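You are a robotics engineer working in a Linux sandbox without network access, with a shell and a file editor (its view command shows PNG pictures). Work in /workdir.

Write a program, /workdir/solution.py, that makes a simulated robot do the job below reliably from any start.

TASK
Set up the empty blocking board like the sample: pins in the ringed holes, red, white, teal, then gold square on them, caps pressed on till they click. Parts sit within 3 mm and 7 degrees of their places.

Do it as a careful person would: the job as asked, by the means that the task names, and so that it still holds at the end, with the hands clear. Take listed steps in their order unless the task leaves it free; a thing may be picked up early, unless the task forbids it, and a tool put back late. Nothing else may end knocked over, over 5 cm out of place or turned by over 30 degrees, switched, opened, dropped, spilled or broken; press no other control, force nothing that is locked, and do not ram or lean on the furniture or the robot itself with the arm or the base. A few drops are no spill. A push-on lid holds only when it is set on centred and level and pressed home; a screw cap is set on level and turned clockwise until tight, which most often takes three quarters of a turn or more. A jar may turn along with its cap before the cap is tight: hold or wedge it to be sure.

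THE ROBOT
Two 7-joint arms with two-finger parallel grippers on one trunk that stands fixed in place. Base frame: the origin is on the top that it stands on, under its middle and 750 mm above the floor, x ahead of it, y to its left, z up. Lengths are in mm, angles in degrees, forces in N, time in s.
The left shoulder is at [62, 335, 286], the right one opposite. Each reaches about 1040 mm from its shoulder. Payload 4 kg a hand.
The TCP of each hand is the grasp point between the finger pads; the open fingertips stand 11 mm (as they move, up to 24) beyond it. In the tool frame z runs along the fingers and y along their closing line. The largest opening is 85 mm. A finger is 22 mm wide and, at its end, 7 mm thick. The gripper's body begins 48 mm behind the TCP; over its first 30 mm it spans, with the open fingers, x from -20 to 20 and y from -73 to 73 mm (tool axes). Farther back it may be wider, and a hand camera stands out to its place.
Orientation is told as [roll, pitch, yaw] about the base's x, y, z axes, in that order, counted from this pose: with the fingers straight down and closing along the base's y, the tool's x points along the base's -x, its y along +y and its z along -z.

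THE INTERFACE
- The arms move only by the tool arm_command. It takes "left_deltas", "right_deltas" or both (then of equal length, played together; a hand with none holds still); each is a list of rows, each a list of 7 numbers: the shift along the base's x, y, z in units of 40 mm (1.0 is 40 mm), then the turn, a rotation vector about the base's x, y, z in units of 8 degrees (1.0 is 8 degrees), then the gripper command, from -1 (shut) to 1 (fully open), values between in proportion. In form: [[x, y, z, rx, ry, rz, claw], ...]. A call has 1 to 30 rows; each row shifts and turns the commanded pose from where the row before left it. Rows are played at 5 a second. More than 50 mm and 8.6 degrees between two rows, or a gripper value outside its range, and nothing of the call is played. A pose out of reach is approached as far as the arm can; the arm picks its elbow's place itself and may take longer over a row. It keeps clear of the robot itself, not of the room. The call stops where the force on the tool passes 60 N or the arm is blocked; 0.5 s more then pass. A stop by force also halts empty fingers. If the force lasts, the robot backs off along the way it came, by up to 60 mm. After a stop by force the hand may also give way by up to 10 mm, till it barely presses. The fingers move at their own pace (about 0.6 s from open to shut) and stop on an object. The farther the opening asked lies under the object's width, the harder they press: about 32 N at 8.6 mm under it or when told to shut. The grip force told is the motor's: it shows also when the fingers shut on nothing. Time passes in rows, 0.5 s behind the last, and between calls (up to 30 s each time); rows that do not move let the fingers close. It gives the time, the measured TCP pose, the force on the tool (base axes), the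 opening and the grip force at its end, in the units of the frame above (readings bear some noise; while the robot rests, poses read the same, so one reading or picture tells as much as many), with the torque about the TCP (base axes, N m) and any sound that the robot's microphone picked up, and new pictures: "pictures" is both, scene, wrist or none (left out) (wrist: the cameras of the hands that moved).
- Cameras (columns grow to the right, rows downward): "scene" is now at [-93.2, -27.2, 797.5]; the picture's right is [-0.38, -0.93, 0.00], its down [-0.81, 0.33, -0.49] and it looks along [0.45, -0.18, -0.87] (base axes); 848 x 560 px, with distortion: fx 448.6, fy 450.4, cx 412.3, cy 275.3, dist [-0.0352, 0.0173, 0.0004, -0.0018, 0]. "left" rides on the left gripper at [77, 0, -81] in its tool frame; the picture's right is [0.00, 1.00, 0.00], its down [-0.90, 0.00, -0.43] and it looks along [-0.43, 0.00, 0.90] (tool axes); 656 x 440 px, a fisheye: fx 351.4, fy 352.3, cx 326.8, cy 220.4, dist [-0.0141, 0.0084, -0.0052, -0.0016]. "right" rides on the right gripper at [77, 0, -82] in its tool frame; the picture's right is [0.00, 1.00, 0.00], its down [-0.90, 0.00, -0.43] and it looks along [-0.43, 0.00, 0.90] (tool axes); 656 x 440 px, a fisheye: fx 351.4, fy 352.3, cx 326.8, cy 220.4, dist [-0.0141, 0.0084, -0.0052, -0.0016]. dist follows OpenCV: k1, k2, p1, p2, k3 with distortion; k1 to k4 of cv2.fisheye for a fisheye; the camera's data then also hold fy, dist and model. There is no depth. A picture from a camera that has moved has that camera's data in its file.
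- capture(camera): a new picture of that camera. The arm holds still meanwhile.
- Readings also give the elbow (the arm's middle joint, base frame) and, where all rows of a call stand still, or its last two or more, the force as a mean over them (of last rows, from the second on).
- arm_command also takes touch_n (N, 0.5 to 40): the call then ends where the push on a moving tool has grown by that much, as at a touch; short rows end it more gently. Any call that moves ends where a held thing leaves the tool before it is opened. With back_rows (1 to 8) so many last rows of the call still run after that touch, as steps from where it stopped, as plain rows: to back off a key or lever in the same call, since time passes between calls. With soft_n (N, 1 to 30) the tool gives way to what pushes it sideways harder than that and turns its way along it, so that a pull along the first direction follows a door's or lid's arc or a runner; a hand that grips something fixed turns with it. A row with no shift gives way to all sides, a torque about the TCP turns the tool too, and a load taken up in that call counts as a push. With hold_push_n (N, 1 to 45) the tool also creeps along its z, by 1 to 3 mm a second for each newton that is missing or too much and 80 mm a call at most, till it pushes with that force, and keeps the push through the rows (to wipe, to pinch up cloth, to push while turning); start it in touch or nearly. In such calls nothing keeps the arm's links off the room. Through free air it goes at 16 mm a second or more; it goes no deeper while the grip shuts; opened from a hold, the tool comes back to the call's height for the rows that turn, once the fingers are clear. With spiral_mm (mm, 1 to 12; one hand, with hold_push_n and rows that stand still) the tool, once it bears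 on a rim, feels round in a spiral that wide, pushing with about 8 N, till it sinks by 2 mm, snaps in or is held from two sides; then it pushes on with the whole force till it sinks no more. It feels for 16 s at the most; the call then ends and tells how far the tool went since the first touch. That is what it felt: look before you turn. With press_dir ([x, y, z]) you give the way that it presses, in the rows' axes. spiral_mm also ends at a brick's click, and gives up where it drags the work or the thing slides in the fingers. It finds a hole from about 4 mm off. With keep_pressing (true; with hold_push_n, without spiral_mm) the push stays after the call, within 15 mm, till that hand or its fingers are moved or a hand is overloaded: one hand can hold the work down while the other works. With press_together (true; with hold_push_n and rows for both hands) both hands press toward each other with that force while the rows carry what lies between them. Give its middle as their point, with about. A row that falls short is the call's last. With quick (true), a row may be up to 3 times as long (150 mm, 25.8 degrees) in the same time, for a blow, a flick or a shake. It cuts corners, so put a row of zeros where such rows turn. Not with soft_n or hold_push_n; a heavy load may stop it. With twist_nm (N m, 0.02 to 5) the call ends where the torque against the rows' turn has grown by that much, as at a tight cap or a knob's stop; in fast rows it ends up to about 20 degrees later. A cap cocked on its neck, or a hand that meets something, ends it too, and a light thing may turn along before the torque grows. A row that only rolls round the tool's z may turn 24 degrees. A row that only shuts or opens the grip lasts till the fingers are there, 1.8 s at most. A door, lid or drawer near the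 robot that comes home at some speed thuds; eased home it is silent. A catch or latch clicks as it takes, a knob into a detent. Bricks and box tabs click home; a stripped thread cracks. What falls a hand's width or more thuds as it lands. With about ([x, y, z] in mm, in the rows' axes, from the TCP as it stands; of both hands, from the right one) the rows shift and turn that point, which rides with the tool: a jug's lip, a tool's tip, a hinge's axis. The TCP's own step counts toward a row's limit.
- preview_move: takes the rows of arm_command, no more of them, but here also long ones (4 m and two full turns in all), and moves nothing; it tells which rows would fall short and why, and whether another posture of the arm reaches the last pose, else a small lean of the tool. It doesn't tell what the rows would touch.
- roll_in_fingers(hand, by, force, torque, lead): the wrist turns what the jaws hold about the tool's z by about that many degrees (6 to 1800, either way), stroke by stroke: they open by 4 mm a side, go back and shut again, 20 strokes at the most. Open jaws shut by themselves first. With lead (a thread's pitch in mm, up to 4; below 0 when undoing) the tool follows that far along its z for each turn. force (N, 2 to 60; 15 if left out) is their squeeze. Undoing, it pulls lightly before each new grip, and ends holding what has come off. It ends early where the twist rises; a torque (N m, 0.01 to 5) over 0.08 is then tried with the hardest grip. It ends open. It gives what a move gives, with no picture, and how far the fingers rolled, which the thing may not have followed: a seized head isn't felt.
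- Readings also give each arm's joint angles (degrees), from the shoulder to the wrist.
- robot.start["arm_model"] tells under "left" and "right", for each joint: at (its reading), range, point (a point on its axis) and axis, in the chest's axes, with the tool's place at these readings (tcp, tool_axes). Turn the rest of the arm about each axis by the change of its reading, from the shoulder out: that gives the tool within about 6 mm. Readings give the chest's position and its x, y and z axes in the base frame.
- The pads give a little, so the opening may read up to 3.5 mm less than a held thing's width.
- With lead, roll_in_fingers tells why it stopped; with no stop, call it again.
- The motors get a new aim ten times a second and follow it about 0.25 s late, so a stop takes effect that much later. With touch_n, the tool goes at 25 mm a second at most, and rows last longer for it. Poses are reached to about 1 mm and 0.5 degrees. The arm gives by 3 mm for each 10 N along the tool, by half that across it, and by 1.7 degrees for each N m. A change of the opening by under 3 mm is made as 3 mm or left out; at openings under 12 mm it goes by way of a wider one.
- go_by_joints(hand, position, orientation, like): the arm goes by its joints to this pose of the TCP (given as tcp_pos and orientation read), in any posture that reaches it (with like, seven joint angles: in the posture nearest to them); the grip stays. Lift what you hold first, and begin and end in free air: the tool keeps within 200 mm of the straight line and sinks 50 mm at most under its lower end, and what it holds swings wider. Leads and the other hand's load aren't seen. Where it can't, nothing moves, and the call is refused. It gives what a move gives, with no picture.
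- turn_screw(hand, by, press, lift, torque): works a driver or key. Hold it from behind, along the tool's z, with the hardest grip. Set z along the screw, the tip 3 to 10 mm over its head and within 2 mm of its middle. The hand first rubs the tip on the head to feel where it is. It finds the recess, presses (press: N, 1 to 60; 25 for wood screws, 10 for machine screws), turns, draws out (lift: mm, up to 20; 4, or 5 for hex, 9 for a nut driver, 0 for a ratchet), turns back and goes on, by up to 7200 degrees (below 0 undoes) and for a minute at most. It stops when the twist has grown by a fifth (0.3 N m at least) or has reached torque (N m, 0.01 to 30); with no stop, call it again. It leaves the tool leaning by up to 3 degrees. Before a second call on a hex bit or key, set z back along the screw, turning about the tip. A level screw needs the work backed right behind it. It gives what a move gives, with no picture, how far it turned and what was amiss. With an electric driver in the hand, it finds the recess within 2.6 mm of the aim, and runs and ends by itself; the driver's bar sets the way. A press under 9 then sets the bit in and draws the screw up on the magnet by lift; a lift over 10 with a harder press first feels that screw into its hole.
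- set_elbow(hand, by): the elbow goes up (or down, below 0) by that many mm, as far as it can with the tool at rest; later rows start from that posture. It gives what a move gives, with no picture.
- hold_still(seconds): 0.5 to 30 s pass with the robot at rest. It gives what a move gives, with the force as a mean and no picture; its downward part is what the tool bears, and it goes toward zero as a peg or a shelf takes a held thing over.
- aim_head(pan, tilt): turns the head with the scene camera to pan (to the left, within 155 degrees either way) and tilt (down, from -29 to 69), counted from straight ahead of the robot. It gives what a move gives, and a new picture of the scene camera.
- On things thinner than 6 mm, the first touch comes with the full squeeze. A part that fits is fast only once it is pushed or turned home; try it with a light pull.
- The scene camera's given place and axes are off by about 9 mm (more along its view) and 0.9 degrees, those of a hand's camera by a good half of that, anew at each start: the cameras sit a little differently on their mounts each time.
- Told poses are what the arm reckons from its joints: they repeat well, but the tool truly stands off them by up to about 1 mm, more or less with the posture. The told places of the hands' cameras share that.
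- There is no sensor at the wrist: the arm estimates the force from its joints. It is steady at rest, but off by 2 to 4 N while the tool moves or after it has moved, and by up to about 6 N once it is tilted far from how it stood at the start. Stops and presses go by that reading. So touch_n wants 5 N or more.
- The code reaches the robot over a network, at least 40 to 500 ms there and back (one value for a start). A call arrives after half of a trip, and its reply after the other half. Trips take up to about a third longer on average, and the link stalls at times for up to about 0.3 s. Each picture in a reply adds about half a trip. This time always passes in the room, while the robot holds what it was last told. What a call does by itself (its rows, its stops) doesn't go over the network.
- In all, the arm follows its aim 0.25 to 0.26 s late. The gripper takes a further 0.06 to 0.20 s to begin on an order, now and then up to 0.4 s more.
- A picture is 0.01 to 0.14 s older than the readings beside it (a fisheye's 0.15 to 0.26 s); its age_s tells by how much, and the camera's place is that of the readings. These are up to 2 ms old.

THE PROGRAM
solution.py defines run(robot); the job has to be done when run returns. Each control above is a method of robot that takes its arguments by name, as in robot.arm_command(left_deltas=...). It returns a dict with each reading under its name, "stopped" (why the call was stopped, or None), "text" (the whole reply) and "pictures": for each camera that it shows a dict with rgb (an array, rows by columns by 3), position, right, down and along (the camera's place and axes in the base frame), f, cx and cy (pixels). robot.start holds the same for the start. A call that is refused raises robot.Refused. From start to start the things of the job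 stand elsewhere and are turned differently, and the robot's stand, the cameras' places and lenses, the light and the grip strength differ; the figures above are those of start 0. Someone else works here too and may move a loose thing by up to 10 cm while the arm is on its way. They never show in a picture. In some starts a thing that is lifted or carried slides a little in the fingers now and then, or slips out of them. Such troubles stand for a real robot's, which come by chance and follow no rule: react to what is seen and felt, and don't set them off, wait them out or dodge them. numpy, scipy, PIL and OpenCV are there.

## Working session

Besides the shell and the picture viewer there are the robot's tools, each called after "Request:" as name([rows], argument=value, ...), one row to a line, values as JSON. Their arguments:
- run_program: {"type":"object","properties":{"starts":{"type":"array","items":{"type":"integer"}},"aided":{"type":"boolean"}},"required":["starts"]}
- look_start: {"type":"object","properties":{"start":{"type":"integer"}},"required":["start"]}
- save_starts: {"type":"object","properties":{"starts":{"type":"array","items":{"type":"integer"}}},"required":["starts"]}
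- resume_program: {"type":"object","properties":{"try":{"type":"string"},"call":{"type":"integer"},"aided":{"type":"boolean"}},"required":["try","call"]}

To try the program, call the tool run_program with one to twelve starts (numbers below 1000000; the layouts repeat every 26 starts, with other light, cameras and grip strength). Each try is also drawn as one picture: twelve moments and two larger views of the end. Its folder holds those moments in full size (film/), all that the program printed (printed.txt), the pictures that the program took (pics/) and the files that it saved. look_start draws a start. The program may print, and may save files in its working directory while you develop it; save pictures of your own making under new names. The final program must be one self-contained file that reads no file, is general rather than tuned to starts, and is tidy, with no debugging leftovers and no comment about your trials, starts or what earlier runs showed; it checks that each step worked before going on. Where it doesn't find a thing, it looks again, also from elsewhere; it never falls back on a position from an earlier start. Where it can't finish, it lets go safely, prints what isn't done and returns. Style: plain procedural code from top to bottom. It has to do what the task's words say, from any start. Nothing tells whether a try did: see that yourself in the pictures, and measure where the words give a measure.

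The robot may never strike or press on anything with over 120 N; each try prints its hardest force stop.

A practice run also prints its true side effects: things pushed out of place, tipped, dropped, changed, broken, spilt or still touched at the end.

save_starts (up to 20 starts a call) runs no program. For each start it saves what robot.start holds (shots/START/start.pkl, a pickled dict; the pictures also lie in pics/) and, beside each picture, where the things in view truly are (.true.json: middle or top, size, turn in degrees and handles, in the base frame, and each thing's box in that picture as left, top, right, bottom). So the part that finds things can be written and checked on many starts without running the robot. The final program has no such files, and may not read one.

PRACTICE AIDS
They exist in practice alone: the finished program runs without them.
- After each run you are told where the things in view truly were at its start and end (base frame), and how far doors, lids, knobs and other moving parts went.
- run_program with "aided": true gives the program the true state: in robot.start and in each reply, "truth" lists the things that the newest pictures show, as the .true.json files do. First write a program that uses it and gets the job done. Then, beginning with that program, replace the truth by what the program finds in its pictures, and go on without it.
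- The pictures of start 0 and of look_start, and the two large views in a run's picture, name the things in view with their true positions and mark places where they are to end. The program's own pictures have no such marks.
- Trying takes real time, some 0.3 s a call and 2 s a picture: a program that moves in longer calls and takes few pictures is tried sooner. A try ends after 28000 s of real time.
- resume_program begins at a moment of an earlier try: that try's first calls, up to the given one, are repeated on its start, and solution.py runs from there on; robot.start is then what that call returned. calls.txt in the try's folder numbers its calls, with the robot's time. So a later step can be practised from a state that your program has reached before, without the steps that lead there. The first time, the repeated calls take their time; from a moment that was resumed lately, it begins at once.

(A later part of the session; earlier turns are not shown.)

```bash
cd /workdir && ls && wc -l src/* && cat src/a_geom.py src/m_motion.py src/p_pins.py
```

```text
cam0.py
capd.py
cape.py
caps.pkl
capv.py
crop.py
dbg.py
dev.py
e1.py
e2.py
e3.py
e4.py
e5.py
e6.py
e7.py
e8.py
e9.py
ed.py
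ends.pkl
ends2.pkl
ev.sh
evv.py
full.py
inhand.py
lg.py
lib0.py
mk.sh
mkcaps.py
mont.py
moved.py
newcap.py
old
p1.py
pics
pinh.py
pr.sh
q1.py
runs
shots
show.py
solution.py
src
start0
stats.py
summ.py
t1.py
t10.py
t11.py
t12.py
t13.py
t2.py
t3.py
t4.py
t5.py
t6.py
t7.py
t8.py
t9.py
tcap.py
tcap2.py
texp.py
tflip.py
tflip2.py
theld.py
tik.py
trace.txt
trod.py
tsq.py
tsq2.py
  182 src/a_geom.py
  101 src/b_board.py
   82 src/c_rack.py
  116 src/d_square.py
   83 src/e_cap.py
   97 src/f_rod.py
  330 src/m_motion.py
  176 src/n_look.py
   56 src/o_room.py
  236 src/p_pins.py
  131 src/q_squares.py
  226 src/r_caps.py
   91 src/s_run.py
 1907 total
"""Set up the blocking board: four pins, four granny squares, four caps."""
from itertools import islice

import cv2
import numpy as np
from scipy import ndimage
from scipy.optimize import least_squares
from scipy.spatial.transform import Rotation

# Sizes of the parts, in mm.
BOARD_TOP, BOARD_HALF, PITCH, HOLE_R = 22.0, 55.0, 19.0, 3.2
GRID = np.array([(i, j) for i in range(-2, 3) for j in range(-2, 3)]) * PITCH
CORNERS = np.array([(1, 1), (-1, 1), (-1, -1), (1, -1)]) * PITCH

DOWN = np.diag([-1.0, 1.0, -1.0])
UP = np.array([0.0, 0.0, 1.0])
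TABLE_GREY = np.array([55.0, 51.0, 49.0])
S = {}


# ---------------------------------------------------------------- geometry

def turn(vector):
    """Rotation matrix of a rotation vector in degrees."""
    return Rotation.from_rotvec(np.radians(vector)).as_matrix()


def turn_between(start, end):
    return np.degrees(Rotation.from_matrix(end @ start.T).as_rotvec())


def tool_axes(attitude):
    """Tool axes of (roll, pitch, yaw); a positive pitch raises the camera, a negative one lowers it."""
    return Rotation.from_euler('xyz', attitude, degrees=True).as_matrix() @ DOWN


def heading(yaw):
    return np.array([np.cos(np.radians(yaw)), np.sin(np.radians(yaw)), 0.0])


def bearing(vector):
    return np.degrees(np.arctan2(vector[1], vector[0]))


def wrap(angle, period=360.0):
    return (angle + period / 2) % period - period / 2


def apart(a, b):
    return np.linalg.norm(np.asarray(a)[..., :2] - np.asarray(b)[..., :2], axis=-1)


def unit(vector):
    return vector / np.linalg.norm(vector, axis=-1, keepdims=True)


def placed(frame, local, up=0.0):
    """Base points of plane points in a level frame (x, y, z, yaw)."""
    local = np.asarray(local, float)
    return (np.asarray(frame[:3]) + local[..., :1] * heading(frame[3])
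            + local[..., 1:2] * heading(frame[3] + 90) + up * UP)


def mesh(half_u, half_v, step):
    u, v = np.meshgrid(np.arange(-half_u, half_u + 1e-6, step), np.arange(-half_v, half_v + 1e-6, step))
    return np.stack([u, v], -1)


def circle(count):
    a = np.arange(count) * 2 * np.pi / count
    return np.stack([np.cos(a), np.sin(a)], -1)


# ----------------------------------------------------------------- cameras

def mounted(picture, fix):
    """The picture's camera, with the error of its mount (shift, turn) taken out."""
    axes = np.array([picture['right'], picture['down'], picture['along']], float)
    u, _, vt = np.linalg.svd(axes)
    axes = u @ vt
    return dict(picture, eye=picture['position'] + fix[:3] @ axes, axes=turn(fix[3:]) @ axes, told=picture)


def project(cam, points):
    q = (points - cam['eye']) @ cam['axes'].T
    k = cam['dist']
    if cam['model'] == 'fisheye':
        r = np.hypot(q[..., 0], q[..., 1]) + 1e-9
        t = np.minimum(np.arctan2(r, q[..., 2]), 1.45)
        t2 = t * t
        s = t * (1 + t2 * (k[0] + t2 * (k[1] + t2 * (k[2] + t2 * k[3])))) / r
        x, y = q[..., 0] * s, q[..., 1] * s
    else:
        depth = np.maximum(q[..., 2], 1.0)
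        a, b = q[..., 0] / depth, q[..., 1] / depth
        r2 = np.minimum(a * a + b * b, 2.0)
        s = 1 + r2 * (k[0] + r2 * (k[1] + r2 * k[4]))
        x = a * s + 2 * k[2] * a * b + k[3] * (r2 + 2 * a * a)
        y = b * s + k[2] * (r2 + 2 * b * b) + 2 * k[3] * a * b
    return np.stack([cam['f'] * x + cam['cx'], cam['fy'] * y + cam['cy']], -1)


def rays(cam, pixels):
    """Unit directions, in the base frame, of pixels."""
    pixels = np.asarray(pixels, float)
    matrix = np.array([[cam['f'], 0, cam['cx']], [0, cam['fy'], cam['cy']], [0, 0, 1.0]])
    undo = cv2.fisheye.undistortPoints if cam['model'] == 'fisheye' else cv2.undistortPoints
    flat = undo(pixels.reshape(-1, 1, 2), matrix, np.asarray(cam['dist'], float)).reshape(-1, 2)
    return unit(np.c_[flat, np.ones(len(flat))] @ cam['axes']).reshape(pixels.shape[:-1] + (3,))


def on_level(cam, pixels, z):
    d = rays(cam, pixels)
    return cam['eye'] + d * ((z - cam['eye'][2]) / np.minimum(d[..., 2:], -1e-3))


def in_line(cam, point, z):
    """Where the line of sight to a point passes height z."""
    return cam['eye'] + (point[:3] - cam['eye']) * (z - cam['eye'][2]) / (point[2] - cam['eye'][2])


def sample(image, pixels):
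    """Image values at pixel positions; NaN outside the picture."""
    flat = pixels.reshape(-1, 2).astype(np.float32)
    count = len(flat)
    flat = np.vstack([flat, np.zeros((-count % 512, 2), np.float32)]).reshape(-1, 512, 2)
    values = cv2.remap(np.asarray(image, np.float32), flat, None, cv2.INTER_LINEAR,
                       borderMode=cv2.BORDER_CONSTANT, borderValue=(np.nan,) * 4)
    return values.reshape((-1,) + image.shape[2:])[:count].reshape(pixels.shape[:-1] + image.shape[2:])


def colours_at(cam, points):
    return sample(cam['rgb'], project(cam, points))


def hidden_by_hand(cam, pixels):
    """Whether the fingers may cover these pixels of the hand camera."""
    spread = 1.2 * pixels[..., 1] + 2 * cam['opening'] - 260
    return (pixels[..., 1] > 235) & (np.abs(pixels[..., 0] - cam['cx']) < spread + 25)


def tone_curves(cam):
    """Curves for the three colours that give the table, as this picture shows it, one fixed grey."""
    pixels = project(cam, placed([430, -150, 0, 0], mesh(180, 250, 6)))
    rgb = sample(cam['rgb'], pixels)
    rgb = rgb[np.isfinite(rgb[..., 0]) & ((cam['model'] != 'fisheye') | (pixels[..., 1] < 235))]
    low, high = np.percentile(rgb.sum(1), [10, 40])
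    table = rgb[(rgb.sum(1) >= low) & (rgb.sum(1) <= high)].mean(0)
    gains = TABLE_GREY / table * table[1] / TABLE_GREY[1]
    gamma = np.log(TABLE_GREY[1] / 255) / np.log(table[1] / 255)
    levels = np.stack([np.interp(np.arange(256), [0, 170, 255], [0, min(170 * gain, 240), 255]) for gain in gains], -1)
    return np.round(255 * (levels / 255) ** gamma).astype(np.uint8)[None]


def toned(picture, curves):
    return dict(picture, rgb=cv2.LUT(np.ascontiguousarray(picture['rgb'], np.uint8), curves))


def disc_mean(image, outer, inner=-1.0):
    n = int(np.ceil(outer))
    r = np.linalg.norm(mesh(n, n, 1), axis=-1)
    kernel = ((r <= outer) & (r > inner)).astype(np.float32)
    return cv2.filter2D(image, -1, kernel / kernel.sum())


def peaks(score, least, apart):
    """Rows and columns of the local maxima above a level, the highest first."""
    top = (score >= ndimage.maximum_filter(score, apart)) & (score > least)
    rows, cols = np.nonzero(top)
    order = np.argsort(-score[rows, cols])
    return rows[order], cols[order]


def steepest(profiles, offsets):
    """Where along each profile (last axis) the value rises fastest, and how fast per mm."""
    slope = np.nan_to_num(np.gradient(profiles, offsets, axis=-1))
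    slope = np.maximum(ndimage.gaussian_filter1d(slope, 1.0, axis=-1), 0)
    best = slope.max(-1)
    near = np.abs(np.arange(len(offsets)) - slope.argmax(-1)[..., None]) <= 5
    weight = np.maximum(slope - 0.5 * best[..., None], 0) * near + 1e-9
    whole = np.isfinite(profiles).all(-1)
    return (weight * offsets).sum(-1) / weight.sum(-1), best * whole


# ------------------------------------------------------------------ motion

SHOULDER = np.array([62.0, -335.0, 286.0])
UPPER_ARM, FOREARM, WRIST = 421.0, 314.0, 310.0
SWIVELS = np.radians(np.arange(-50, 51, 10.0))[:, None]
EYE, SIGHT = np.array([77.0, 0.0, -82.0]), np.array([-0.43, 0.0, 0.9])
HOME = np.array([460.0, -230.0, 280.0]), np.array([0.0, 0.0, 180.0])
TALLEST, SAG = 80.0, 55.0
HANG = {None: 25.0, 'pin': 68.0, 'square': 32.0, 'cap': 28.0}    # how far hand and load reach under the TCP
HELD_WIDTHS = {'pin': (3.5, 9.0), 'square': (50.0, 62.0), 'cap': (11.0, 19.0)}


class Missed(Exception):
    """A step did not come out as it should."""


class Stuck(Missed):
    """The arm can't get there from its present posture."""


def stance(yaw, pitch=0.0, roll=0.0):
    """An attitude, with its yaw inside the span that the wrist turns through."""
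    return np.array([roll, pitch, (yaw - 10.0) % 360 + 10.0])


def attitude_of(axes):
    roll, pitch, yaw = Rotation.from_matrix(axes @ DOWN).as_euler('xyz', degrees=True)
    return stance(yaw, pitch, roll)


def azimuth(place):
    return bearing(place[:2] - SHOULDER[:2])


def within_reach(place, attitude):
    return 262 < np.linalg.norm(place - WRIST * tool_axes(attitude)[:, 2] - SHOULDER) < 724


def twist(start, end, axis):
    return np.degrees(np.arctan2((np.cross(start, end) * axis).sum(-1), (start * end).sum(-1)))


def posture(place, attitude):
    """The easiest elbow-up posture for a pose: its strain (1 with the wrist at its ends), joint angles and elbow."""
    axes = tool_axes(attitude)
    span = place - WRIST * axes[:, 2] - SHOULDER
    length, way = np.linalg.norm(span), unit(span)
    along = min((UPPER_ARM ** 2 - FOREARM ** 2 + length ** 2) / (2 * length), UPPER_ARM - 1)
    side = unit(np.cross(UP, way))
    out = np.cos(SWIVELS) * np.cross(way, side) + np.sin(SWIVELS) * side
    elbows = along * way + np.sqrt(UPPER_ARM ** 2 - along ** 2) * out
    upper, fore = unit(elbows), unit(span - elbows)
    second, fourth, sixth = unit(np.cross(UP, upper)), unit(np.cross(upper, fore)), unit(np.cross(fore, axes[:, 2]))
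    second *= np.sign(second @ side + 1e-9)[:, None]
    joints = np.stack([twist(heading(90), second, UP), twist(UP, upper, second), twist(second, fourth, -upper),
                       twist(upper, fore, fourth), twist(fourth, sixth, -fore), twist(fore, axes[:, 2], sixth),
                       twist(sixth, -axes[:, 1], -axes[:, 2])], -1)
    strains = (np.abs(joints[:, 4:]) / [175, 117, 175]).max(-1)
    best = np.argmin(strains ** 6 + 0.5 * SWIVELS[:, 0] ** 2)
    return strains[best], joints[best], SHOULDER + elbows[best]


def strain(place, attitude):
    return posture(place, attitude)[0] if within_reach(place, attitude) else np.inf


def heard(reply):
    """Keep a reply's readings."""
    roll, pitch, yaw = reply['right_orientation']
    before = S['attitude'][2]
    S['at'] = np.array(reply['right_tcp_pos'], float)
    S['attitude'] = np.array([roll, pitch, before + wrap(yaw - before)])
    S['axes'] = tool_axes(S['attitude'])
    S['force'] = np.array(reply['right_force'], float)
    S['elbow'] = np.array(reply['right_elbow'], float)
    S['width'] = reply['right_gripper_width']
    S['sounds'] += reply.get('heard') or ''
    return reply


def forget_aim():
    S['aim'] = (S['at'], S['attitude'])


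def rows_between(start, end, claw, pace, spin):
    shift, change = end[0] - start[0], end[1] - start[1]
    span = np.hypot(change[1], abs(change[0]) + abs(change[2]))
    count = int(max(np.ceil(np.linalg.norm(shift) / pace), np.ceil(span / spin)))
    axes = [tool_axes(start[1] + change * k / max(count, 1)) for k in range(count + 1)]
    return [[*map(float, shift / count / 40), *map(float, turn_between(a, b) / 8), claw]
            for a, b in zip(axes, axes[1:])]


def rows_through(poses, pace, spin):
    return [row for a, b in zip(poses, poses[1:]) for row in rows_between(a, b, S['claw'], pace, spin)]


def still(count):
    return [[0.0] * 6 + [S['claw']]] * count


def play(rows, **options):
    """Play rows on the working arm, under half a turn in each call; gives why it stopped, or None."""
    for first in range(0, len(rows), 21):
        reply = heard(S['robot'].arm_command(right_deltas=rows[first:first + 21], **options))
        if reply['stopped']:
            forget_aim()
            if S['held']:
                check_held()
            return reply['stopped']
    return None


def still_held():
    """Whether the jaws still hold what they took."""
    if S['held'] and not HELD_WIDTHS[S['held']][0] < S['width'] < HELD_WIDTHS[S['held']][1]:
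        S.update(held=None, lost=S['at'], caps=[])
    return S['held'] is not None


def check_held():
    thing = S['held']
    if not still_held():
        raise Missed(f'the {thing} is not in the hand')


def arrived(place, attitude):
    return np.linalg.norm(S['at'] - place) < 6 and np.abs(S['attitude'] - attitude).max() < 3


def path(poses, pace=40.0, rest=0):
    """Go through poses (place, attitude), pace mm a row at most, then rest for some rows."""
    place, attitude = poses[-1]
    for stops in (poses, poses[-1:]):
        if play(rows_through([S['aim']] + stops, pace, 8.2) + still(rest)):
            raise Missed('the arm was stopped on its way')
        if arrived(place, attitude):
            settled = 0.4 * (rest >= 2)
            S['aim'] = (place + settled * (S['at'] - place), attitude + settled * (S['attitude'] - attitude))
            return
        forget_aim()
        if np.linalg.norm(S['at'] - place) > 30 or np.linalg.norm(S['force']) > 9:
            break
    raise Stuck('the arm fell short')


def move(place, attitude=None, **options):
    path([(np.array(place, float), S['aim'][1] if attitude is None else attitude)], **options)


def push(place, force, pace):
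    """Go straight toward a place; True if the push on the tool grew by that force on the way."""
    start, attitude = S['aim']
    end = S['aim'] = (np.array(place, float), attitude)
    stopped = play(rows_through([(start, attitude), end], pace, 8.2), touch_n=force)
    if stopped and 'as much as was asked' in stopped:
        way = unit(end[0] - start)
        S['aim'] = (start + way * ((S['at'] - start) @ way), attitude)
    return stopped is not None


def feel(place, force, pace):
    """Go straight toward a place; True if the tool met something. The force reading wavers, so a touch has to repeat."""
    stop = None
    for _ in range(5):
        if not push(place, force, pace):
            return False
        if stop is not None and np.linalg.norm(S['at'] - stop) < 1.5:
            break
        stop = S['at']
    return True


def thread(mouth, attitude, sink, step):
    """Lower the held thing until its point is sink mm into a mouth, lifting it and trying beside that after a miss."""
    offsets = list(np.vstack([np.zeros((1, 2)), step * circle(6), 2 * step * circle(12)]))
    stops = []
    for _ in range(len(offsets)):
        offset = offsets.pop(0)
        place, _ = holding_at(mouth + np.r_[offset, 0], attitude, S['point'])
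        move(place + 13 * UP, attitude, pace=20, rest=3)
< truncated lines 450-474 >
...low as the arm's reach allows."""
    for extra in (0, 40, 80, 140, 0):
        a, b = [(np.r_[place[:2], max(place[2], clear_height() + extra)], attitude) for place, attitude in (start, end)]
        if all(within_reach(a[0] + t * (b[0] - a[0]), a[1] + t * (b[1] - a[1])) for t in np.linspace(0, 1, 15)):
            break
    return [a, b, end]


def rehearse(poses):
    """What the arm would fall short of on a way through these poses; empty if nothing."""
    pace, spin = 60.0, 12.0
    while len(rows_through([S['aim']] + poses, pace, spin)) > 30:
        pace, spin = 1.2 * pace, 1.2 * spin
    text = S['robot'].preview_move(right_deltas=rows_through([S['aim']] + poses, pace, spin) or still(1))['text']
    return text if 'would fall short' in text else ''


def swing(place, attitude):
    """Go by the joints into the easiest posture for a pose; False if the arm finds no way."""
    try:
        reply = heard(S['robot'].go_by_joints(hand='right', position=place.tolist(), orientation=wrap(attitude).tolist(),
                                              like=posture(place, attitude)[1].tolist()))
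    except S['robot'].Refused as why:
        print('refused', place, attitude, why)
        return False
    S['attitude'][2] = attitude[2] + wrap(S['attitude'][2] - attitude[2])
    forget_aim()
    if S['held']:
        check_held()
    if reply['stopped']:
        raise Missed('the arm was stopped on its way')
    return True


def travel(place, attitude, rest=3):
    """Go to a pose over the top of everything: in a line where that keeps the elbow up, else by the joints."""
    poses = route(S['aim'], (place, attitude))
    sagged = np.linalg.norm(S['elbow'] - posture(*S['aim'])[2]) > 110
    try:
        if sagged or abs(attitude[2] - S['aim'][1][2]) > 70 or rehearse(poses):
            rise(SAG)
            poses, above = [(place, attitude)], (np.r_[place[:2], max(place[2], clear_height() + SAG)], attitude)
            if not (swing(*above) or swing(*HOME) and swing(*above)):
                raise Stuck('the arm found no way')
        path(poses, rest=rest)
    except Missed:
        S['failed'].append((place, attitude))
        raise


def alike(a, b):
    return apart(a[0], b[0]) < 8 and np.abs(a[1] - b[1]).max() < 7


def best_plan(plans):
    """The poses of the cheapest of some plans (cost, poses) that the arm can take with ease and that has not failed."""
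    rated = []
    for cost, poses in plans:
        strains = np.array([strain(*pose) for pose in poses])
        if strains.max() < 0.97:
            failures = sum(alike(pose, other) for pose in poses for other in S['failed'])
            rated.append((cost + 4 * (strains ** 6).sum() + 4 * failures, poses))
    for _, poses in sorted(rated, key=lambda plan: plan[0])[:14]:
        trouble = rehearse(route(S['aim'], poses[0]))
        if not trouble or 'another posture of the arm reaches' in trouble:
            return poses
    raise Stuck('no way was found to reach the place')


def close_in(pose, what):
    """Lower the open fingers round a thing."""
    feel(pose[0], 8, 6)
    if np.linalg.norm(S['at'] - pose[0]) > 2.5 or np.abs(S['attitude'] - pose[1]).max() > 2:
        S['failed'].append(pose)
        raise Missed(f'the fingers did not get round the {what}')


def set_opening(opening):
    """The opening that the fingers take along with the next rows."""
    S['claw'] = float(np.clip(opening / 42.5 - 1, -1, 1))


def grip(opening):
    set_opening(opening)
    play(still(1))


def take(thing, opening, point, axis, over=None):
    """Shut the fingers on a thing. Note a point and an axis of it in the hand, and the attitude for setting it down."""
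    grip(opening)
    if not HELD_WIDTHS[thing][0] < S['width'] < HELD_WIDTHS[thing][1]:
        raise Missed(f'the fingers did not get hold of the {thing}')
    S.update(held=thing, point=(point - S['at']) @ S['axes'] * [1, 0, 1], axis=unit(axis @ S['axes'] * [1, 0, 1]),
             over=over, origin=S['aim'], misses=0)


def release(opening):
    check_held()
    grip(opening)
    S['held'] = None


def tip_reach(opening):
    """How far the fingertips stand beyond the TCP."""
    return np.sqrt(57.5 ** 2 - (opening / 2 - 5.7) ** 2) - 33.0


def hold_point(attitude, width, opening, depth):
    """Where in the tool's frame a thing's middle lies if the fingertips reach depth mm below it."""
    up = tool_axes(attitude)[2]
    point = np.array([-11 * np.clip(up[0] / 0.707, -1, 1), 0, tip_reach(width)])
    lowest = tip_reach(width) * up[2] - 11 * abs(up[0]) - (opening / 2 + 7) * abs(up[1])
    way = up * [1, 0, 1]
    return point + way * (lowest + depth - point @ up) / (way @ up)


def holding_at(middle, attitude, point):
    """The pose that has a point of the tool's frame at a place."""
    return np.asarray(middle[:3], float) - tool_axes(attitude) @ point, attitude


def raised(pose, by):
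    return pose[0] + by * UP, pose[1]


# ------------------------------------------------------------ setting pins

PIN_OPEN, PIN_HANG = 26.0, 66.0    # the opening round a lying pin; how far the foot of an upright one lies under the TCP
RACK_EDGES = (((-76, -25), -90), ((-90, 0), 180), ((-76, 25), 90))    # at the end that is emptied first; ways out


def slant_attitude():
    """The attitude over the board in which a thing hangs upright that was taken slantwise as it lay."""
    return stance(azimuth(S['board']) + 100, 45)


def take_standing_pin(foot, yaw):
    """Take an upright pin by its top; False if there is none."""
    set_opening(30)
    pose = foot + PIN_HANG * UP, stance(yaw)
    travel(*raised(pose, 28))
    close_in(pose, 'pin')
    grip(0)
    if S['width'] < 2:
        rise()
        return False
    take('pin', 0, foot, UP, stance(S['rack'][3] % 180 + 90))
    S['upright'] = True
    move(pose[0] + 24 * UP, pace=8)
    return True


def take_from_rack():
    set_opening(30)
    find_rack()
    foot = np.r_[placed(S['rack'], SLOTS[4 - len(S['open'])])[:2], PIN_IN_RACK]
    return take_standing_pin(foot, S['rack'][3] % 180 + 90)


def seen_before(rod):
    """How well the first pictures show a pin there."""
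    return max(rod_score(cam, rod[None])[0] for cam in S['first views'])


def slant_views(target, yaws):
    cams = [look_at(target + 28 * heading(yaw), yaw, 0.0) for yaw in yaws]
    S['views'] += cams
    return cams


def standing_near(place):
    """Pins (middle, axis) that may stand near a place, each with its fit."""
    cams = slant_views(np.r_[place[:2], 40], azimuth(place) + np.array([90, 180, 270]))
    fits = []
    for floor in FLOORS:
        spots = placed([place[0], place[1], floor + PIN_LENGTH / 2, 0], mesh(45, 45, 1.5))
        rods = np.concatenate([spots, np.broadcast_to(UP, spots.shape)], -1)
        score = joint_score(cams, rods.reshape(-1, 6)).reshape(spots.shape[:2])
        fits += [best_rod(cams, rod[None], [1, 1, 0, 0.02, 0.02, 0]) for rod in rods[peaks(score, 0.3, 9)][:4]]
    return sorted(fits, key=lambda fit: -fit[1])


def pin_fits(place):
    """What may be a pin that was lost at a place: its middle and axis, and how well it fits the pictures."""
    examined = []
    for count, (cam, spot) in enumerate(lookouts()):
        streaks, fresh = rod_guesses(cam, spot, 260), []
        for old in S['before'][count:count + 1] if len(streaks) else ():
            streaks = streaks[rod_score(old, streaks) < 0.45 * rod_score(cam, streaks)]
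        for streak in streaks:
            if all(apart(streak, other) > 25 for other in examined + fresh):
                fresh.append(streak)
        for streak in sorted(fresh, key=lambda streak: apart(streak, place))[:3]:
            examined.append(streak)
            cams = slant_views(streak[:3], bearing(streak[3:]) + np.array([90, 270])) + [cam]
            rod, quality = fit_rod(cams, cam['eye'], streak[:3], streak[3:])
            # With no earlier picture from the same pose to compare, a streak has to be plainer.
            yield rod, quality - 0.3 * (count >= len(S['before']))
        if count == 0:
            yield from standing_near(place)


def loose_pins(place):
    for rod, quality in pin_fits(place):
        print('rod', rod, quality, seen_before(rod))
        in_its_place = abs(rod[5]) > 0.85 and apart(rod, standing_pins()).min() < 12
        if quality > max(seen_before(rod) + 0.4, 0.55) and not in_its_place:
            yield rod


def pin_pose(middle, attitude, depth):
    return holding_at(middle, attitude, hold_point(attitude, 2 * PIN_R, PIN_OPEN, depth))


def take_lying_pin(middle, axis):
    """Take a lying or leaning pin crosswise, with the fingertips just off what it lies on."""
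    plans = []
    for yaw in bearing(axis) + np.array([0, 180]):
        for pitch in range(-45, 46, 5):
            lean = abs(axis @ tool_axes(stance(yaw, pitch))[:, 2])
            for along in (0, 6, 12) if lean < 0.35 else ():
                pose = pin_pose(middle + along * axis * np.sign(axis @ heading(yaw)), stance(yaw, pitch), PIN_R)
                plans.append((15 * lean + along / 8, [pose, raised(pose, 60)]))
    pose, _ = roomiest(plans)
    set_opening(PIN_OPEN)
    travel(*raised(pose, 25))
    if feel(pose[0] - 5 * UP, 6, 3):
        if S['at'][2] > pose[0][2] + 4:
            S['failed'].append(pose)
            raise Missed('the fingers did not get round the pin')
        forget_aim()
        move(S['at'] + UP, rest=1)
    take('pin', 0, middle, axis)
    S['upright'] = False
    move(S['aim'][0] + 20 * UP, pace=7)


def take_loose_pin():
    set_opening(0)
    for rod in loose_pins(S['rack'] if S['lost'] is None else S['lost']):
        middle, axis = rod[:3], rod[3:] * (1 if rod[5] >= 0 else -1)
        if axis[2] < 0.85:
            return take_lying_pin(middle, axis)
        # The pads set a leaning pin upright as they shut in the way of its lean.
        foot = middle + 0.3 * PIN_LENGTH * axis - 0.8 * PIN_LENGTH * UP
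        yaws = bearing(axis) + np.arange(90, 450, 30 if axis[2] > 0.995 else 180)
        (_, attitude), = roomiest([(0.0, [(foot + PIN_HANG * UP, stance(yaw))]) for yaw in yaws])
        if take_standing_pin(foot, attitude[2]):
            return
        set_opening(0)
    raise Missed('the pin was not found')


def measure_held_pin():
    """Look at the end of the pin that is held crosswise, against the rack, and note its middle and the way to its tip."""
    way = S['axis'] * np.sign(S['axis'][0])
    start = S['point'] + way * (13 - S['point'][0]) / way[0]
    camera = (look()['eye'] - S['at']) @ S['axes']
    for spot in ((-45, 11), (-45, -11), (0, 11), (0, -11), (45, 11), (45, -11)):
        plans = []
        for yaw in S['rack'][3] + np.array([0, 180]):
            attitude = stance(yaw, 20)
            eye, end = np.array([camera, start + 20 * way]) @ tool_axes(attitude).T
            reach = (clear_height() + eye[2] - RACK_TOP) / (eye[2] - end[2])
            plans.append((0.0, [(placed(S['rack'], spot) - eye + reach * (eye - end), attitude)]))
        travel(*best_plan(plans)[0])
        seen = pin_end(look(), S['at'] + S['axes'] @ start, S['axes'] @ way, S['axes'][:, 1])
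        if seen is not None:
            S.update(point=start + (seen[0] - PIN_LENGTH / 2) * way, axis=way if seen[1] else -way)
            return
    raise Missed('the end of the pin does not show')


def stand_pin_up():
    """Get the pin that is held crosswise to hang tip up: it is laid with its tip over the rack's edge and taken there."""
    find_rack()
    measure_held_pin()
    pitch, plans = np.degrees(np.arctan(S['axis'][2] / S['axis'][0])), []
    for spot, way in RACK_EDGES:
        edge, way = placed(S['rack'], spot, PIN_R), S['rack'][3] + way
        lay = holding_at(edge - 12 * heading(way), stance(way + 180 * (S['axis'][0] > 0), pitch), S['point'])
        plans.append((0.0, [pin_pose(edge + 9 * heading(way), stance(way + 180, -45), 7.5), lay]))
    pick, lay = roomiest(plans)
    travel(*raised(lay, 20))
    feel(lay[0] - 8 * UP, 6, 2.5)
    if S['at'][2] > lay[0][2] + 12:
        raise Missed('the pin did not get down to the rack')
    middle, out = np.r_[(S['at'] + S['axes'] @ S['point'])[:2], RACK_TOP + PIN_R], -heading(pick[1][2])
    release(14)
    S['lost'] = middle
    move(S['aim'][0] + 25 * UP, pace=9)
    set_opening(PIN_OPEN)
    travel(*raised(pick, 22))
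    close_in(pick, 'pin')
    take('pin', 0, middle - PIN_LENGTH / 2 * out, out, slant_attitude())
    S['upright'] = True
    move(pick[0] + 20 * UP, pace=7)


def touch_board(attitude, corner):
    """Find by touch, on the flat of the board beside a corner's hole, how far the held pin hangs down.

    A pin that has slid far is taken anew while it stands there."""
    place, _ = holding_at(placed(S['board'], 1.5 * CORNERS[corner]), attitude, S['point'])
    path([(place + (PIN_TOP + 16 - BOARD_TOP) * UP, attitude), (place + 24 * UP, attitude)], rest=1)
    if not feel(place - 22 * UP, 6, 4):
        raise Missed('the pin did not touch the board')
    S['point'] = S['point'] + (place[2] - S['at'][2]) * UP @ S['axes']
    slid = S['point'][2] - PIN_HANG
    if not attitude[1] and slid > 7:
        grip(14)
        move(S['aim'][0] - slid * UP, pace=6, rest=1)
        S['point'][2] -= slid
        grip(0)
        S['lost'] = S['at']
        raise Missed('the pin had slid in the fingers')
    move(S['aim'][0] + 13 * UP, pace=13)


def pin_stands(corner):
    """Whether the shut fingertips meet the top of a pin that is down in a corner's hole."""
    set_opening(0)
    top = pin_tops()[corner] + tip_reach(0) * UP
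    travel(top + 22 * UP, stance(S['aim'][1][2]), rest=2)
    met = feel(top - 6 * UP, 6, 4)
    print('top', met, S['at'][2] - top[2])
    met = met and abs(S['at'][2] - top[2]) < 4
    rise()
    return met


def set_pin():
    if not still_held() and not take_from_rack():
        take_loose_pin()
    if not S['upright']:
        stand_pin_up()
    attitude = S['over']
    forward = -heading(attitude[2])
    cam = view_board(lambda: holding_at(np.r_[(S['board'][:3] - 58 * forward)[:2], PIN_TOP + 16], attitude, S['point']))
    at, axes = S['at'], S['axes']
    corner = max(S['open'], key=lambda k: placed(S['board'], CORNERS[k]) @ forward)
    touch_board(attitude, corner)
    foot = None if attitude[1] else pin_foot(cam, at + axes @ S['point'], forward)
    print('in hand', S['point'], None if foot is None else (foot - at) @ axes - S['point'])
    if foot is not None:
        S['point'] = (foot - at) @ axes
    mouth = placed(S['board'], CORNERS[corner])
    thread(mouth, attitude, 8, 1.3)
    met = feel(S['aim'][0] - 14 * UP, 6, 2.5)
    left = (S['at'] + S['axes'] @ S['point'])[2] - PIN_FOOT
    print('depth', left)
    if not met or not -4 < left < 7:
        raise Missed('the pin did not go to the bottom of its hole')
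    release(20)
    rise()
    if (attitude[1] or abs(left) > 2) and not pin_stands(corner):
        S['lost'] = mouth
        raise Missed('the pin does not stand in its hole')
    S['open'].remove(corner)
```

```bash
cd /workdir && sed -n 165,200p src/m_motion.py; cat src/n_look.py src/o_room.py src/f_rod.py
```

```text
    """Go straight toward a place; True if the tool met something. The force reading wavers, so a touch has to repeat."""
    stop = None
    for _ in range(5):
        if not push(place, force, pace):
            return False
        if stop is not None and np.linalg.norm(S['at'] - stop) < 1.5:
            break
        stop = S['at']
    return True


def thread(mouth, attitude, sink, step):
    """Lower the held thing until its point is sink mm into a mouth, lifting it and trying beside that after a miss."""
    offsets = list(np.vstack([np.zeros((1, 2)), step * circle(6), 2 * step * circle(12)]))
    stops = []
    for _ in range(len(offsets)):
        offset = offsets.pop(0)
        place, _ = holding_at(mouth + np.r_[offset, 0], attitude, S['point'])
        move(place + 13 * UP, attitude, pace=20, rest=3)
        S['sounds'] = ''
        met = feel(place - sink * UP, 6, 2.0)
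        stop = S['at'][2] - place[2]
        print('thread', offset, met, stop, S['sounds'])
        if not met or 'snap' in S['sounds'] or stop < max([0] + [height for height, _ in stops]) - 0.7 * sink:
            return
        stops.append((stop, offset))
        offsets[:0] = [spot for height, spot in stops if height < stop - 0.7 * sink][:1]
        move(np.r_[S['aim'][0][:2], place[2] + 13], pace=10)
    raise Missed(f"the {S['held']} did not go into its place")


def clear_height():
    """The TCP's height at which the hand and its load pass over everything."""
    return TALLEST + 10 + HANG[S['held']]




# ------------------------------------------------------------ looking round

LOOKOUTS = ((440, -190, 120), (510, 0, 240), (290, -350, 130), (620, -220, 160), (300, -60, 200))


def look():
    """A picture of the hand camera, with its colour cast and its mount's error taken out."""
    picture = dict(S['robot'].capture(camera='right')['pictures']['right'], opening=S['width'])
    if S['tones'] is None:
        S['tones'] = tone_curves(mounted(picture, S['fix']))
    return mounted(toned(picture, S['tones']), S['fix'])


def viewpoint(target, attitude, height):
    """The pose at a height from which the hand camera has the target in the middle of its picture."""
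    eye, sight = np.array([EYE, SIGHT]) @ tool_axes(attitude).T
    return np.asarray(target[:3], float) - eye + sight * (height + eye[2] - target[2]) / sight[2], attitude


def easy_view(target, yaw, pitch, height):
    """The pose for a picture of a place, as near to this attitude and height as is safe and within reach."""
    views = []
    for swerve in range(-180, 180, 20):
        for tilt in (0, -15, 15, -30):
            for extra in (0, 50, 110):
                pose = viewpoint(target, stance(yaw + swerve, pitch + tilt), max(height, clear_height()) + extra)
                views.append((abs(swerve) / 30 + abs(tilt) / 8 + extra / 15, [pose]))
    return best_plan(views)[0]


def look_at(target, yaw, pitch=15.0, height=0.0):
    travel(*easy_view(target, yaw, pitch, height))
    return look()


def lookouts(near=None, recall=False):
    """Pictures from high up, with the places they show: first of a given place, then of all the table.

    With recall, those taken before come first."""
    yield from S['overviews'][-2:] if recall else []
    first = [] if near is None else [(near[0], near[1], azimuth(near) + 180)]
    for x, y, yaw in first + list(LOOKOUTS):
        spot = np.array([x, y, 0.0])
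        S['overviews'].append((look_at(spot + 40 * heading(yaw), yaw, 20.0, 280.0), spot))
        yield S['overviews'][-1]


def seen_over(cam, point, frame, z):
    """How far from a frame's middle the line of sight to a point passes at height z."""
    if frame is None:
        return np.inf
    return apart(in_line(cam, point, z), frame)


def cap_spots(cam, z):
    """Where at height z a picture shows pink patches of a cap's size."""
    spots = [(on_level(cam, pixel, z), area) for pixel, area in cap_blobs(cam)]
    return [spot for spot, area in spots
            if spot[0] > 0 and 40 < area * (np.linalg.norm(spot - cam['eye']) / cam['f']) ** 2 < 650]


def note_sample(cam):
    """The sample is known by its caps, which stand in a square."""
    tops = np.reshape(cap_spots(cam, CAP_SEATED), (-1, 3))
    for row in apart(tops[:, None], tops[None]):
        sides = tops[np.abs(row - 2 * PITCH) < 5]
        if S['sample'] is None and len(sides) == 2 and abs(apart(*sides) - 2.83 * PITCH) < 7:
            S['sample'] = sides.mean(0)


def board_in(cam):
    """Whether a picture shows the board where it stood; its frame is refined on that."""
    fit = fit_board(cam, S['board'])
    if fit is None or len(fit[1]) < 6 or apart(fit[0], S['board']) > 3 or abs(fit[0][3] - S['board'][3]) > 2.5:
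        return False
    for way in np.round(circle(4)):
        beyond = np.r_[placed(fit[0], way * PITCH), fit[0][3]]
        if len(hole_centres(cam, beyond, np.nonzero(GRID @ way > PITCH)[0])[0]) >= 2:
            return False
    S['board'] = fit[0]
    return True


def find_board():
    """Find the board to be set up: at first the one with all its holes open, later the one near its old place."""
    known = S['board']
    for cam, spot in lookouts(known):
        note_sample(cam)
        for count, frame in grid_guesses(cam, spot, 230):
            if known is None and count < 22 or known is not None and apart(frame, known) > 160:
                continue
            frame[:3] = in_line(cam, frame, BOARD_TOP)
            if seen_over(cam, frame, S['sample'], BOARD_TOP) < 70:
                continue
            close = look_at(frame, S['aim'][1][2], 15.0)
            for _, guess in grid_guesses(close, frame, 30)[:1]:
                fit = fit_board(close, guess)
                if fit is not None and np.ptp(GRID[fit[1]], axis=0).min() == 4 * PITCH:
                    S['board'] = fit[0]
                    if known is not None:
                        S['board'][3] = known[3] + wrap(fit[0][3] - known[3], 90)
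                    return
    raise Missed('the board was not found')


def view_board(pose_of):
    """A picture that shows the board where it is known to be, from the pose that pose_of() gives for that place."""
    for _ in range(3):
        travel(*pose_of())
        cam = look()
        if S['held']:
            check_held()
        if board_in(cam):
            return cam
        find_board()
    raise Missed('the board does not show past the hand')


def overlook_board():
    set_opening(85)
    return view_board(lambda: easy_view(S['board'], S['aim'][1][2], 18.0, 150.0))


def calibrate():
    """Find the error of the hand camera's mount from views of the empty board, and note how the table looks."""
    set_opening(85)
    find_board()
    views, side = [], azimuth(S['board'])
    for yaw, pitch, height, aside in ((180, 5, 110, 85), (245, 25, 105, 0), (240, -12, 180, 0), (180, 20, 210, 0),
                                      (180, 5, 110, -85), (110, 38, 105, 0), (110, -15, 105, 0)):
        travel(*viewpoint(S['board'][:3] + aside * heading(side + 90), stance(side + yaw, pitch), height))
        cam = look()
        for _, guess in grid_guesses(cam, S['board'], 20)[:1]:
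            fit = fit_board(cam, guess)
            if fit is not None and len(fit[1]) >= 12:
                views.append((cam['told'], *fit))
    if len(views) < 5:
        raise Missed('the board did not show in enough views')
    fix, board, worst = solve_mount(views)
    print('calibration', fix, board, worst, len(views))
    if worst > 2.0:
        raise Missed('the views of the board disagree')
    S.update(fix=fix, board=board, overviews=[(mounted(cam['told'], fix), spot) for cam, spot in S['overviews']])
    set_opening(0)
    S['before'] = [cam for cam, _ in islice(lookouts(), 2)]
    S['first views'] = [mounted(view[0], fix) for view in views] + S['before']


def find_rack():
    """Refine the rack's frame on a picture from straight above."""
    known = S['rack']
    for frame in rack_candidates(known):
        for _ in range(2):
            cam = look_at(frame, frame[3] % 180 + 90, 24.0)
            score, guess = rack_guess(cam, frame, 100)
            if score < 0.6:
                break
            aimed, (frame, share) = frame, fit_block(cam, guess, RACK_HALF)
            print('rack', score, frame, share)
            if share > 0.5 and apart(frame, aimed) < 15:
                if known is not None:
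                    frame[3] = known[3] + wrap(frame[3] - known[3], 180)
                S['rack'] = frame
                return
    raise Missed('the rack was not found')


def rack_candidates(known):
    if known is not None:
        yield known
    for cam, spot in lookouts(known, known is None):
        score, frame = rack_guess(cam, spot, 230)
        if score > 0.6:
            yield frame


# -------------------------------------------------------- room for the hand

def pin_tops():
    return placed(S['board'], CORNERS, PIN_TOP - BOARD_TOP)


def standing_pins():
    """The tops of the pins that are set, and of those that wait in the rack."""
    done = [k for k in range(4) if k not in S['open']]
    return np.vstack([pin_tops()[done], placed(S['rack'], SLOTS[len(done) + 1:], PIN_TOP - RACK_TOP)])


def hand_points():
    """Points on the outside of the hand and its camera, in the tool's frame."""
    points, spread = [], max(21.25 * (S['claw'] + 1), 13)
    for z in np.arange(20, -100, -8.0):
        wide, thick = np.interp(-z, [-24, 27, 70], [spread + 8, spread + 32, 67]), np.interp(-z, [0, 30, 70, 90], [12, 22, 24, 45])
        points += [(x, side * wide, z) for x in (-thick, 0, thick) for side in (-1, 1)]
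        points += [(side * thick, y * wide, z) for y in (-0.5, 0.5) for side in (-1, 1) if z < 0]
    points += [EYE + [x, y, z] for x in (-22, 0, 22) for y in (-30, -10, 10, 30) for z in (-20, 20)]
    return np.array(points)


def is_table(rgb):
    return (rgb.max(-1) < 125) & (np.ptp(rgb, axis=-1) < 0.2 * rgb.max(-1) + 7)


def crowding(poses):
    """For each pose, how many points of the hand lie where no picture has shown free air."""
    points = np.array([place + hand_points() @ tool_axes(attitude).T for place, attitude in poses])
    taken = points[..., 2] < TALLEST + 4
    known = np.zeros_like(taken)
    for cam in [cam for cam, _ in S['overviews'][-3:]] + S['views'][-3:]:
        pixels = project(cam, points)
        rgb = sample(cam['rgb'], pixels)
        shown = np.isfinite(rgb[..., 0]) & ~hidden_by_hand(cam, pixels)
        known |= shown
        taken &= ~(shown & (is_table(np.nan_to_num(rgb)) | (pinkness(np.nan_to_num(rgb)) > 0)))
    for frame, half in ((S['rack'], RACK_HALF), (S['board'], np.array([BOARD_HALF] * 2))):
        over = within(frame, points, half + 12)
        taken = np.where(over, within(frame, points, half) & (points[..., 2] < frame[2]), taken & known)
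    for top in standing_pins():
        taken |= (apart(points, top) < 17) & (points[..., 2] < TALLEST + 2)
    return taken.sum(-1)


def within(frame, points, half):
    local = (points - frame[:3]) @ np.array([heading(frame[3]), heading(frame[3] + 90)]).T
    return (np.abs(local) < half).all(-1)


def roomiest(plans):
    counts = crowding([poses[0] for _, poses in plans])
    return best_plan([(cost + count, poses) for (cost, poses), count in zip(plans, counts)])


# -------------------------------------------------------------- a loose pin

FLOORS = (0.0, (RACK_TOP + BOARD_TOP) / 2)
ROD_ALONG = np.arange(-44.0, 45.0, 4.0)
ROD_ACROSS = np.array([-6, -5, -2, -1, 0, 1, 2, 5, 6])
ROD_WEIGHTS = np.select([np.abs(ROD_ALONG) < 30, np.abs(ROD_ALONG) > 34], [1 / 15, -0.4 / 6])


def rod_contrast(profiles):
    """For rows of colour profiles across a rod: how much their core stands out from both flanks without a break."""
    left, right = profiles[..., :2, :].mean(-2), profiles[..., -2:, :].mean(-2)
    off = [np.linalg.norm(profiles[..., 2:-2, :] - flank[..., None, :], axis=-1) for flank in (left, right)]
    stands_out = np.minimum(*off).mean(-1) - 0.25 * np.linalg.norm(left - right, axis=-1)
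    return ndimage.grey_opening(np.tanh(np.maximum(np.nan_to_num(stands_out), 0) / 35), (1, 3))


def rod_score(cam, rods):
    """How well a picture shows each of these pins (middle, axis), up to 1."""
    sides = np.cross(rods[:, 3:], unit(rods[:, :3] - cam['eye']))
    points = (rods[:, None, None, :3] + ROD_ALONG[:, None, None] * rods[:, None, None, 3:]
              + ROD_ACROSS[:, None] * unit(sides)[:, None, None])
    pixels = project(cam, points)
    contrast = rod_contrast(sample(cam['rgb'], pixels)) * ~hidden_by_hand(cam, pixels[:, :, 4])
    return contrast @ ROD_WEIGHTS * np.minimum(np.linalg.norm(sides, axis=1) / 0.5, 1)


def joint_score(cams, rods):
    return np.exp(np.mean([np.log(np.maximum(rod_score(cam, rods), 0.1)) for cam in cams], axis=0))


def rod_guesses(cam, near, reach):
    """The pin-like streaks (middle, axis) that a picture shows within reach of a place, taken to lie level."""
    found = []
    for yaw in range(0, 180, 5):
        spots = placed([near[0], near[1], 10.0, yaw], mesh(reach + 44, reach + 6, 1.0)[:, ::4])
        pixels = project(cam, spots)
        rgb = np.where(hidden_by_hand(cam, pixels)[..., None], np.nan, sample(cam['rgb'], pixels))
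        contrast = rod_contrast(np.stack([np.roll(rgb, -k, axis=0) for k in ROD_ACROSS], -2))
        score = ndimage.correlate1d(contrast, ROD_WEIGHTS, axis=1) * (apart(spots, near) < reach)
        found += [(score[r, c], np.r_[spots[r, c], heading(yaw)]) for r, c in zip(*peaks(score, 0.45, 9))]
    return np.reshape([rod for _, rod in sorted(found, key=lambda guess: -guess[0])], (-1, 6))


def best_rod(cams, rods, freedom):
    """The pin that fits the pictures best, found by jittering the best of some, and that fit."""
    chance = np.random.default_rng(0)
    for spread in (2.0, 1.4, 1.0, 0.7, 0.5, 0.3, 0.2):
        scores = joint_score(cams, rods)
        best = rods[np.argsort(-scores)[:10]]
        rods = np.resize(best, (300, 6)) + spread * chance.normal(size=(300, 6)) * freedom
        rods[:, 3:] = unit(rods[:, 3:])
        rods[:, :3] += 2 * spread * chance.normal(size=(300, 1)) * rods[:, 3:] * freedom[:3]
    return best[0], scores.max()


def streak_rods(eye, middle, axis, heights, slopes):
    """Pins at some heights and slopes that would make a level streak as seen from an eye."""
    sight = unit(middle - eye)
    toward = unit(sight - axis * (sight @ axis))
    z, slope, shift = [a.reshape(-1, 1) for a in np.meshgrid(heights, np.radians(slopes), np.arange(-16, 17, 8))]
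    return np.c_[eye + (middle + shift * axis - eye) * (z - eye[2]) / (middle[2] - eye[2]),
                 np.cos(slope) * axis + np.sin(slope) * toward]


def fit_rod(cams, *streak):
    """The lying or leaning pin that makes a streak, and how well it fits the pictures."""
    fits = [best_rod(cams, streak_rods(*streak, [floor + PIN_R], [0]), [1, 1, 0, 0.03, 0.03, 0]) for floor in FLOORS]
    rods = streak_rods(*streak, np.arange(5, 60, 2.5), np.arange(-78, 79, 6))
    low = rods[:, 2] - 0.5 * PIN_LENGTH * np.abs(rods[:, 5])
    fits.append(best_rod(cams, rods[np.abs(low - PIN_R) < 6], [1, 1, 1, 0.03, 0.03, 0.03]))
    return max(fits, key=lambda fit: fit[1] - 0.07 * (fit[0][5] != 0))


def pin_end(cam, start, way, side):
    """How far from a start a held pin ends, and whether it tapers there; None unless that is plain to see against wood."""
    along, across = np.meshgrid(np.arange(3, 46, 0.25), np.arange(-2.5, 2.6, 0.25))
    ends = start + along[..., None] * way + across[..., None] * side
    behind = colours_at(cam, np.array([ends[0] - 4 * side, ends[-1] + 4 * side]))
    if not is_wood(behind).any():
        return None
    wood = np.median(behind[is_wood(behind)], axis=0)

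    def covered(backs, half_width):
        spots = np.array([[(-back, sign * half_width) for back in backs] for sign in (-1, 1)]) @ [way, side]
        change = np.linalg.norm(colours_at(cam, ends[:, :, None, None] + spots) - wood, axis=-1)
        return np.tanh(np.nan_to_num(change) / 80).mean(-1)
    flanks = covered((6, 7.5, 9), 2.4)
    outline = np.maximum(flanks - covered((6, 7.5, 9), 3.6), 0).prod(-1) ** 0.5
    score = np.maximum(covered([0.7], 0.4) - covered([-0.7], 0.4), 0).mean(-1) * outline
    at = np.unravel_index(score.argmax(), score.shape)
    shoulders = covered((1.5, 2.0, 2.5), 2.4)[at] / (flanks[at] + 1e-6)
    print('end', score[at], along[at], across[at], shoulders)
    if score[at] < 0.25 or 0.6 < shoulders.min() < 0.8:
        return None
    return along[at] - 0.7, shoulders.min() < 0.7
```

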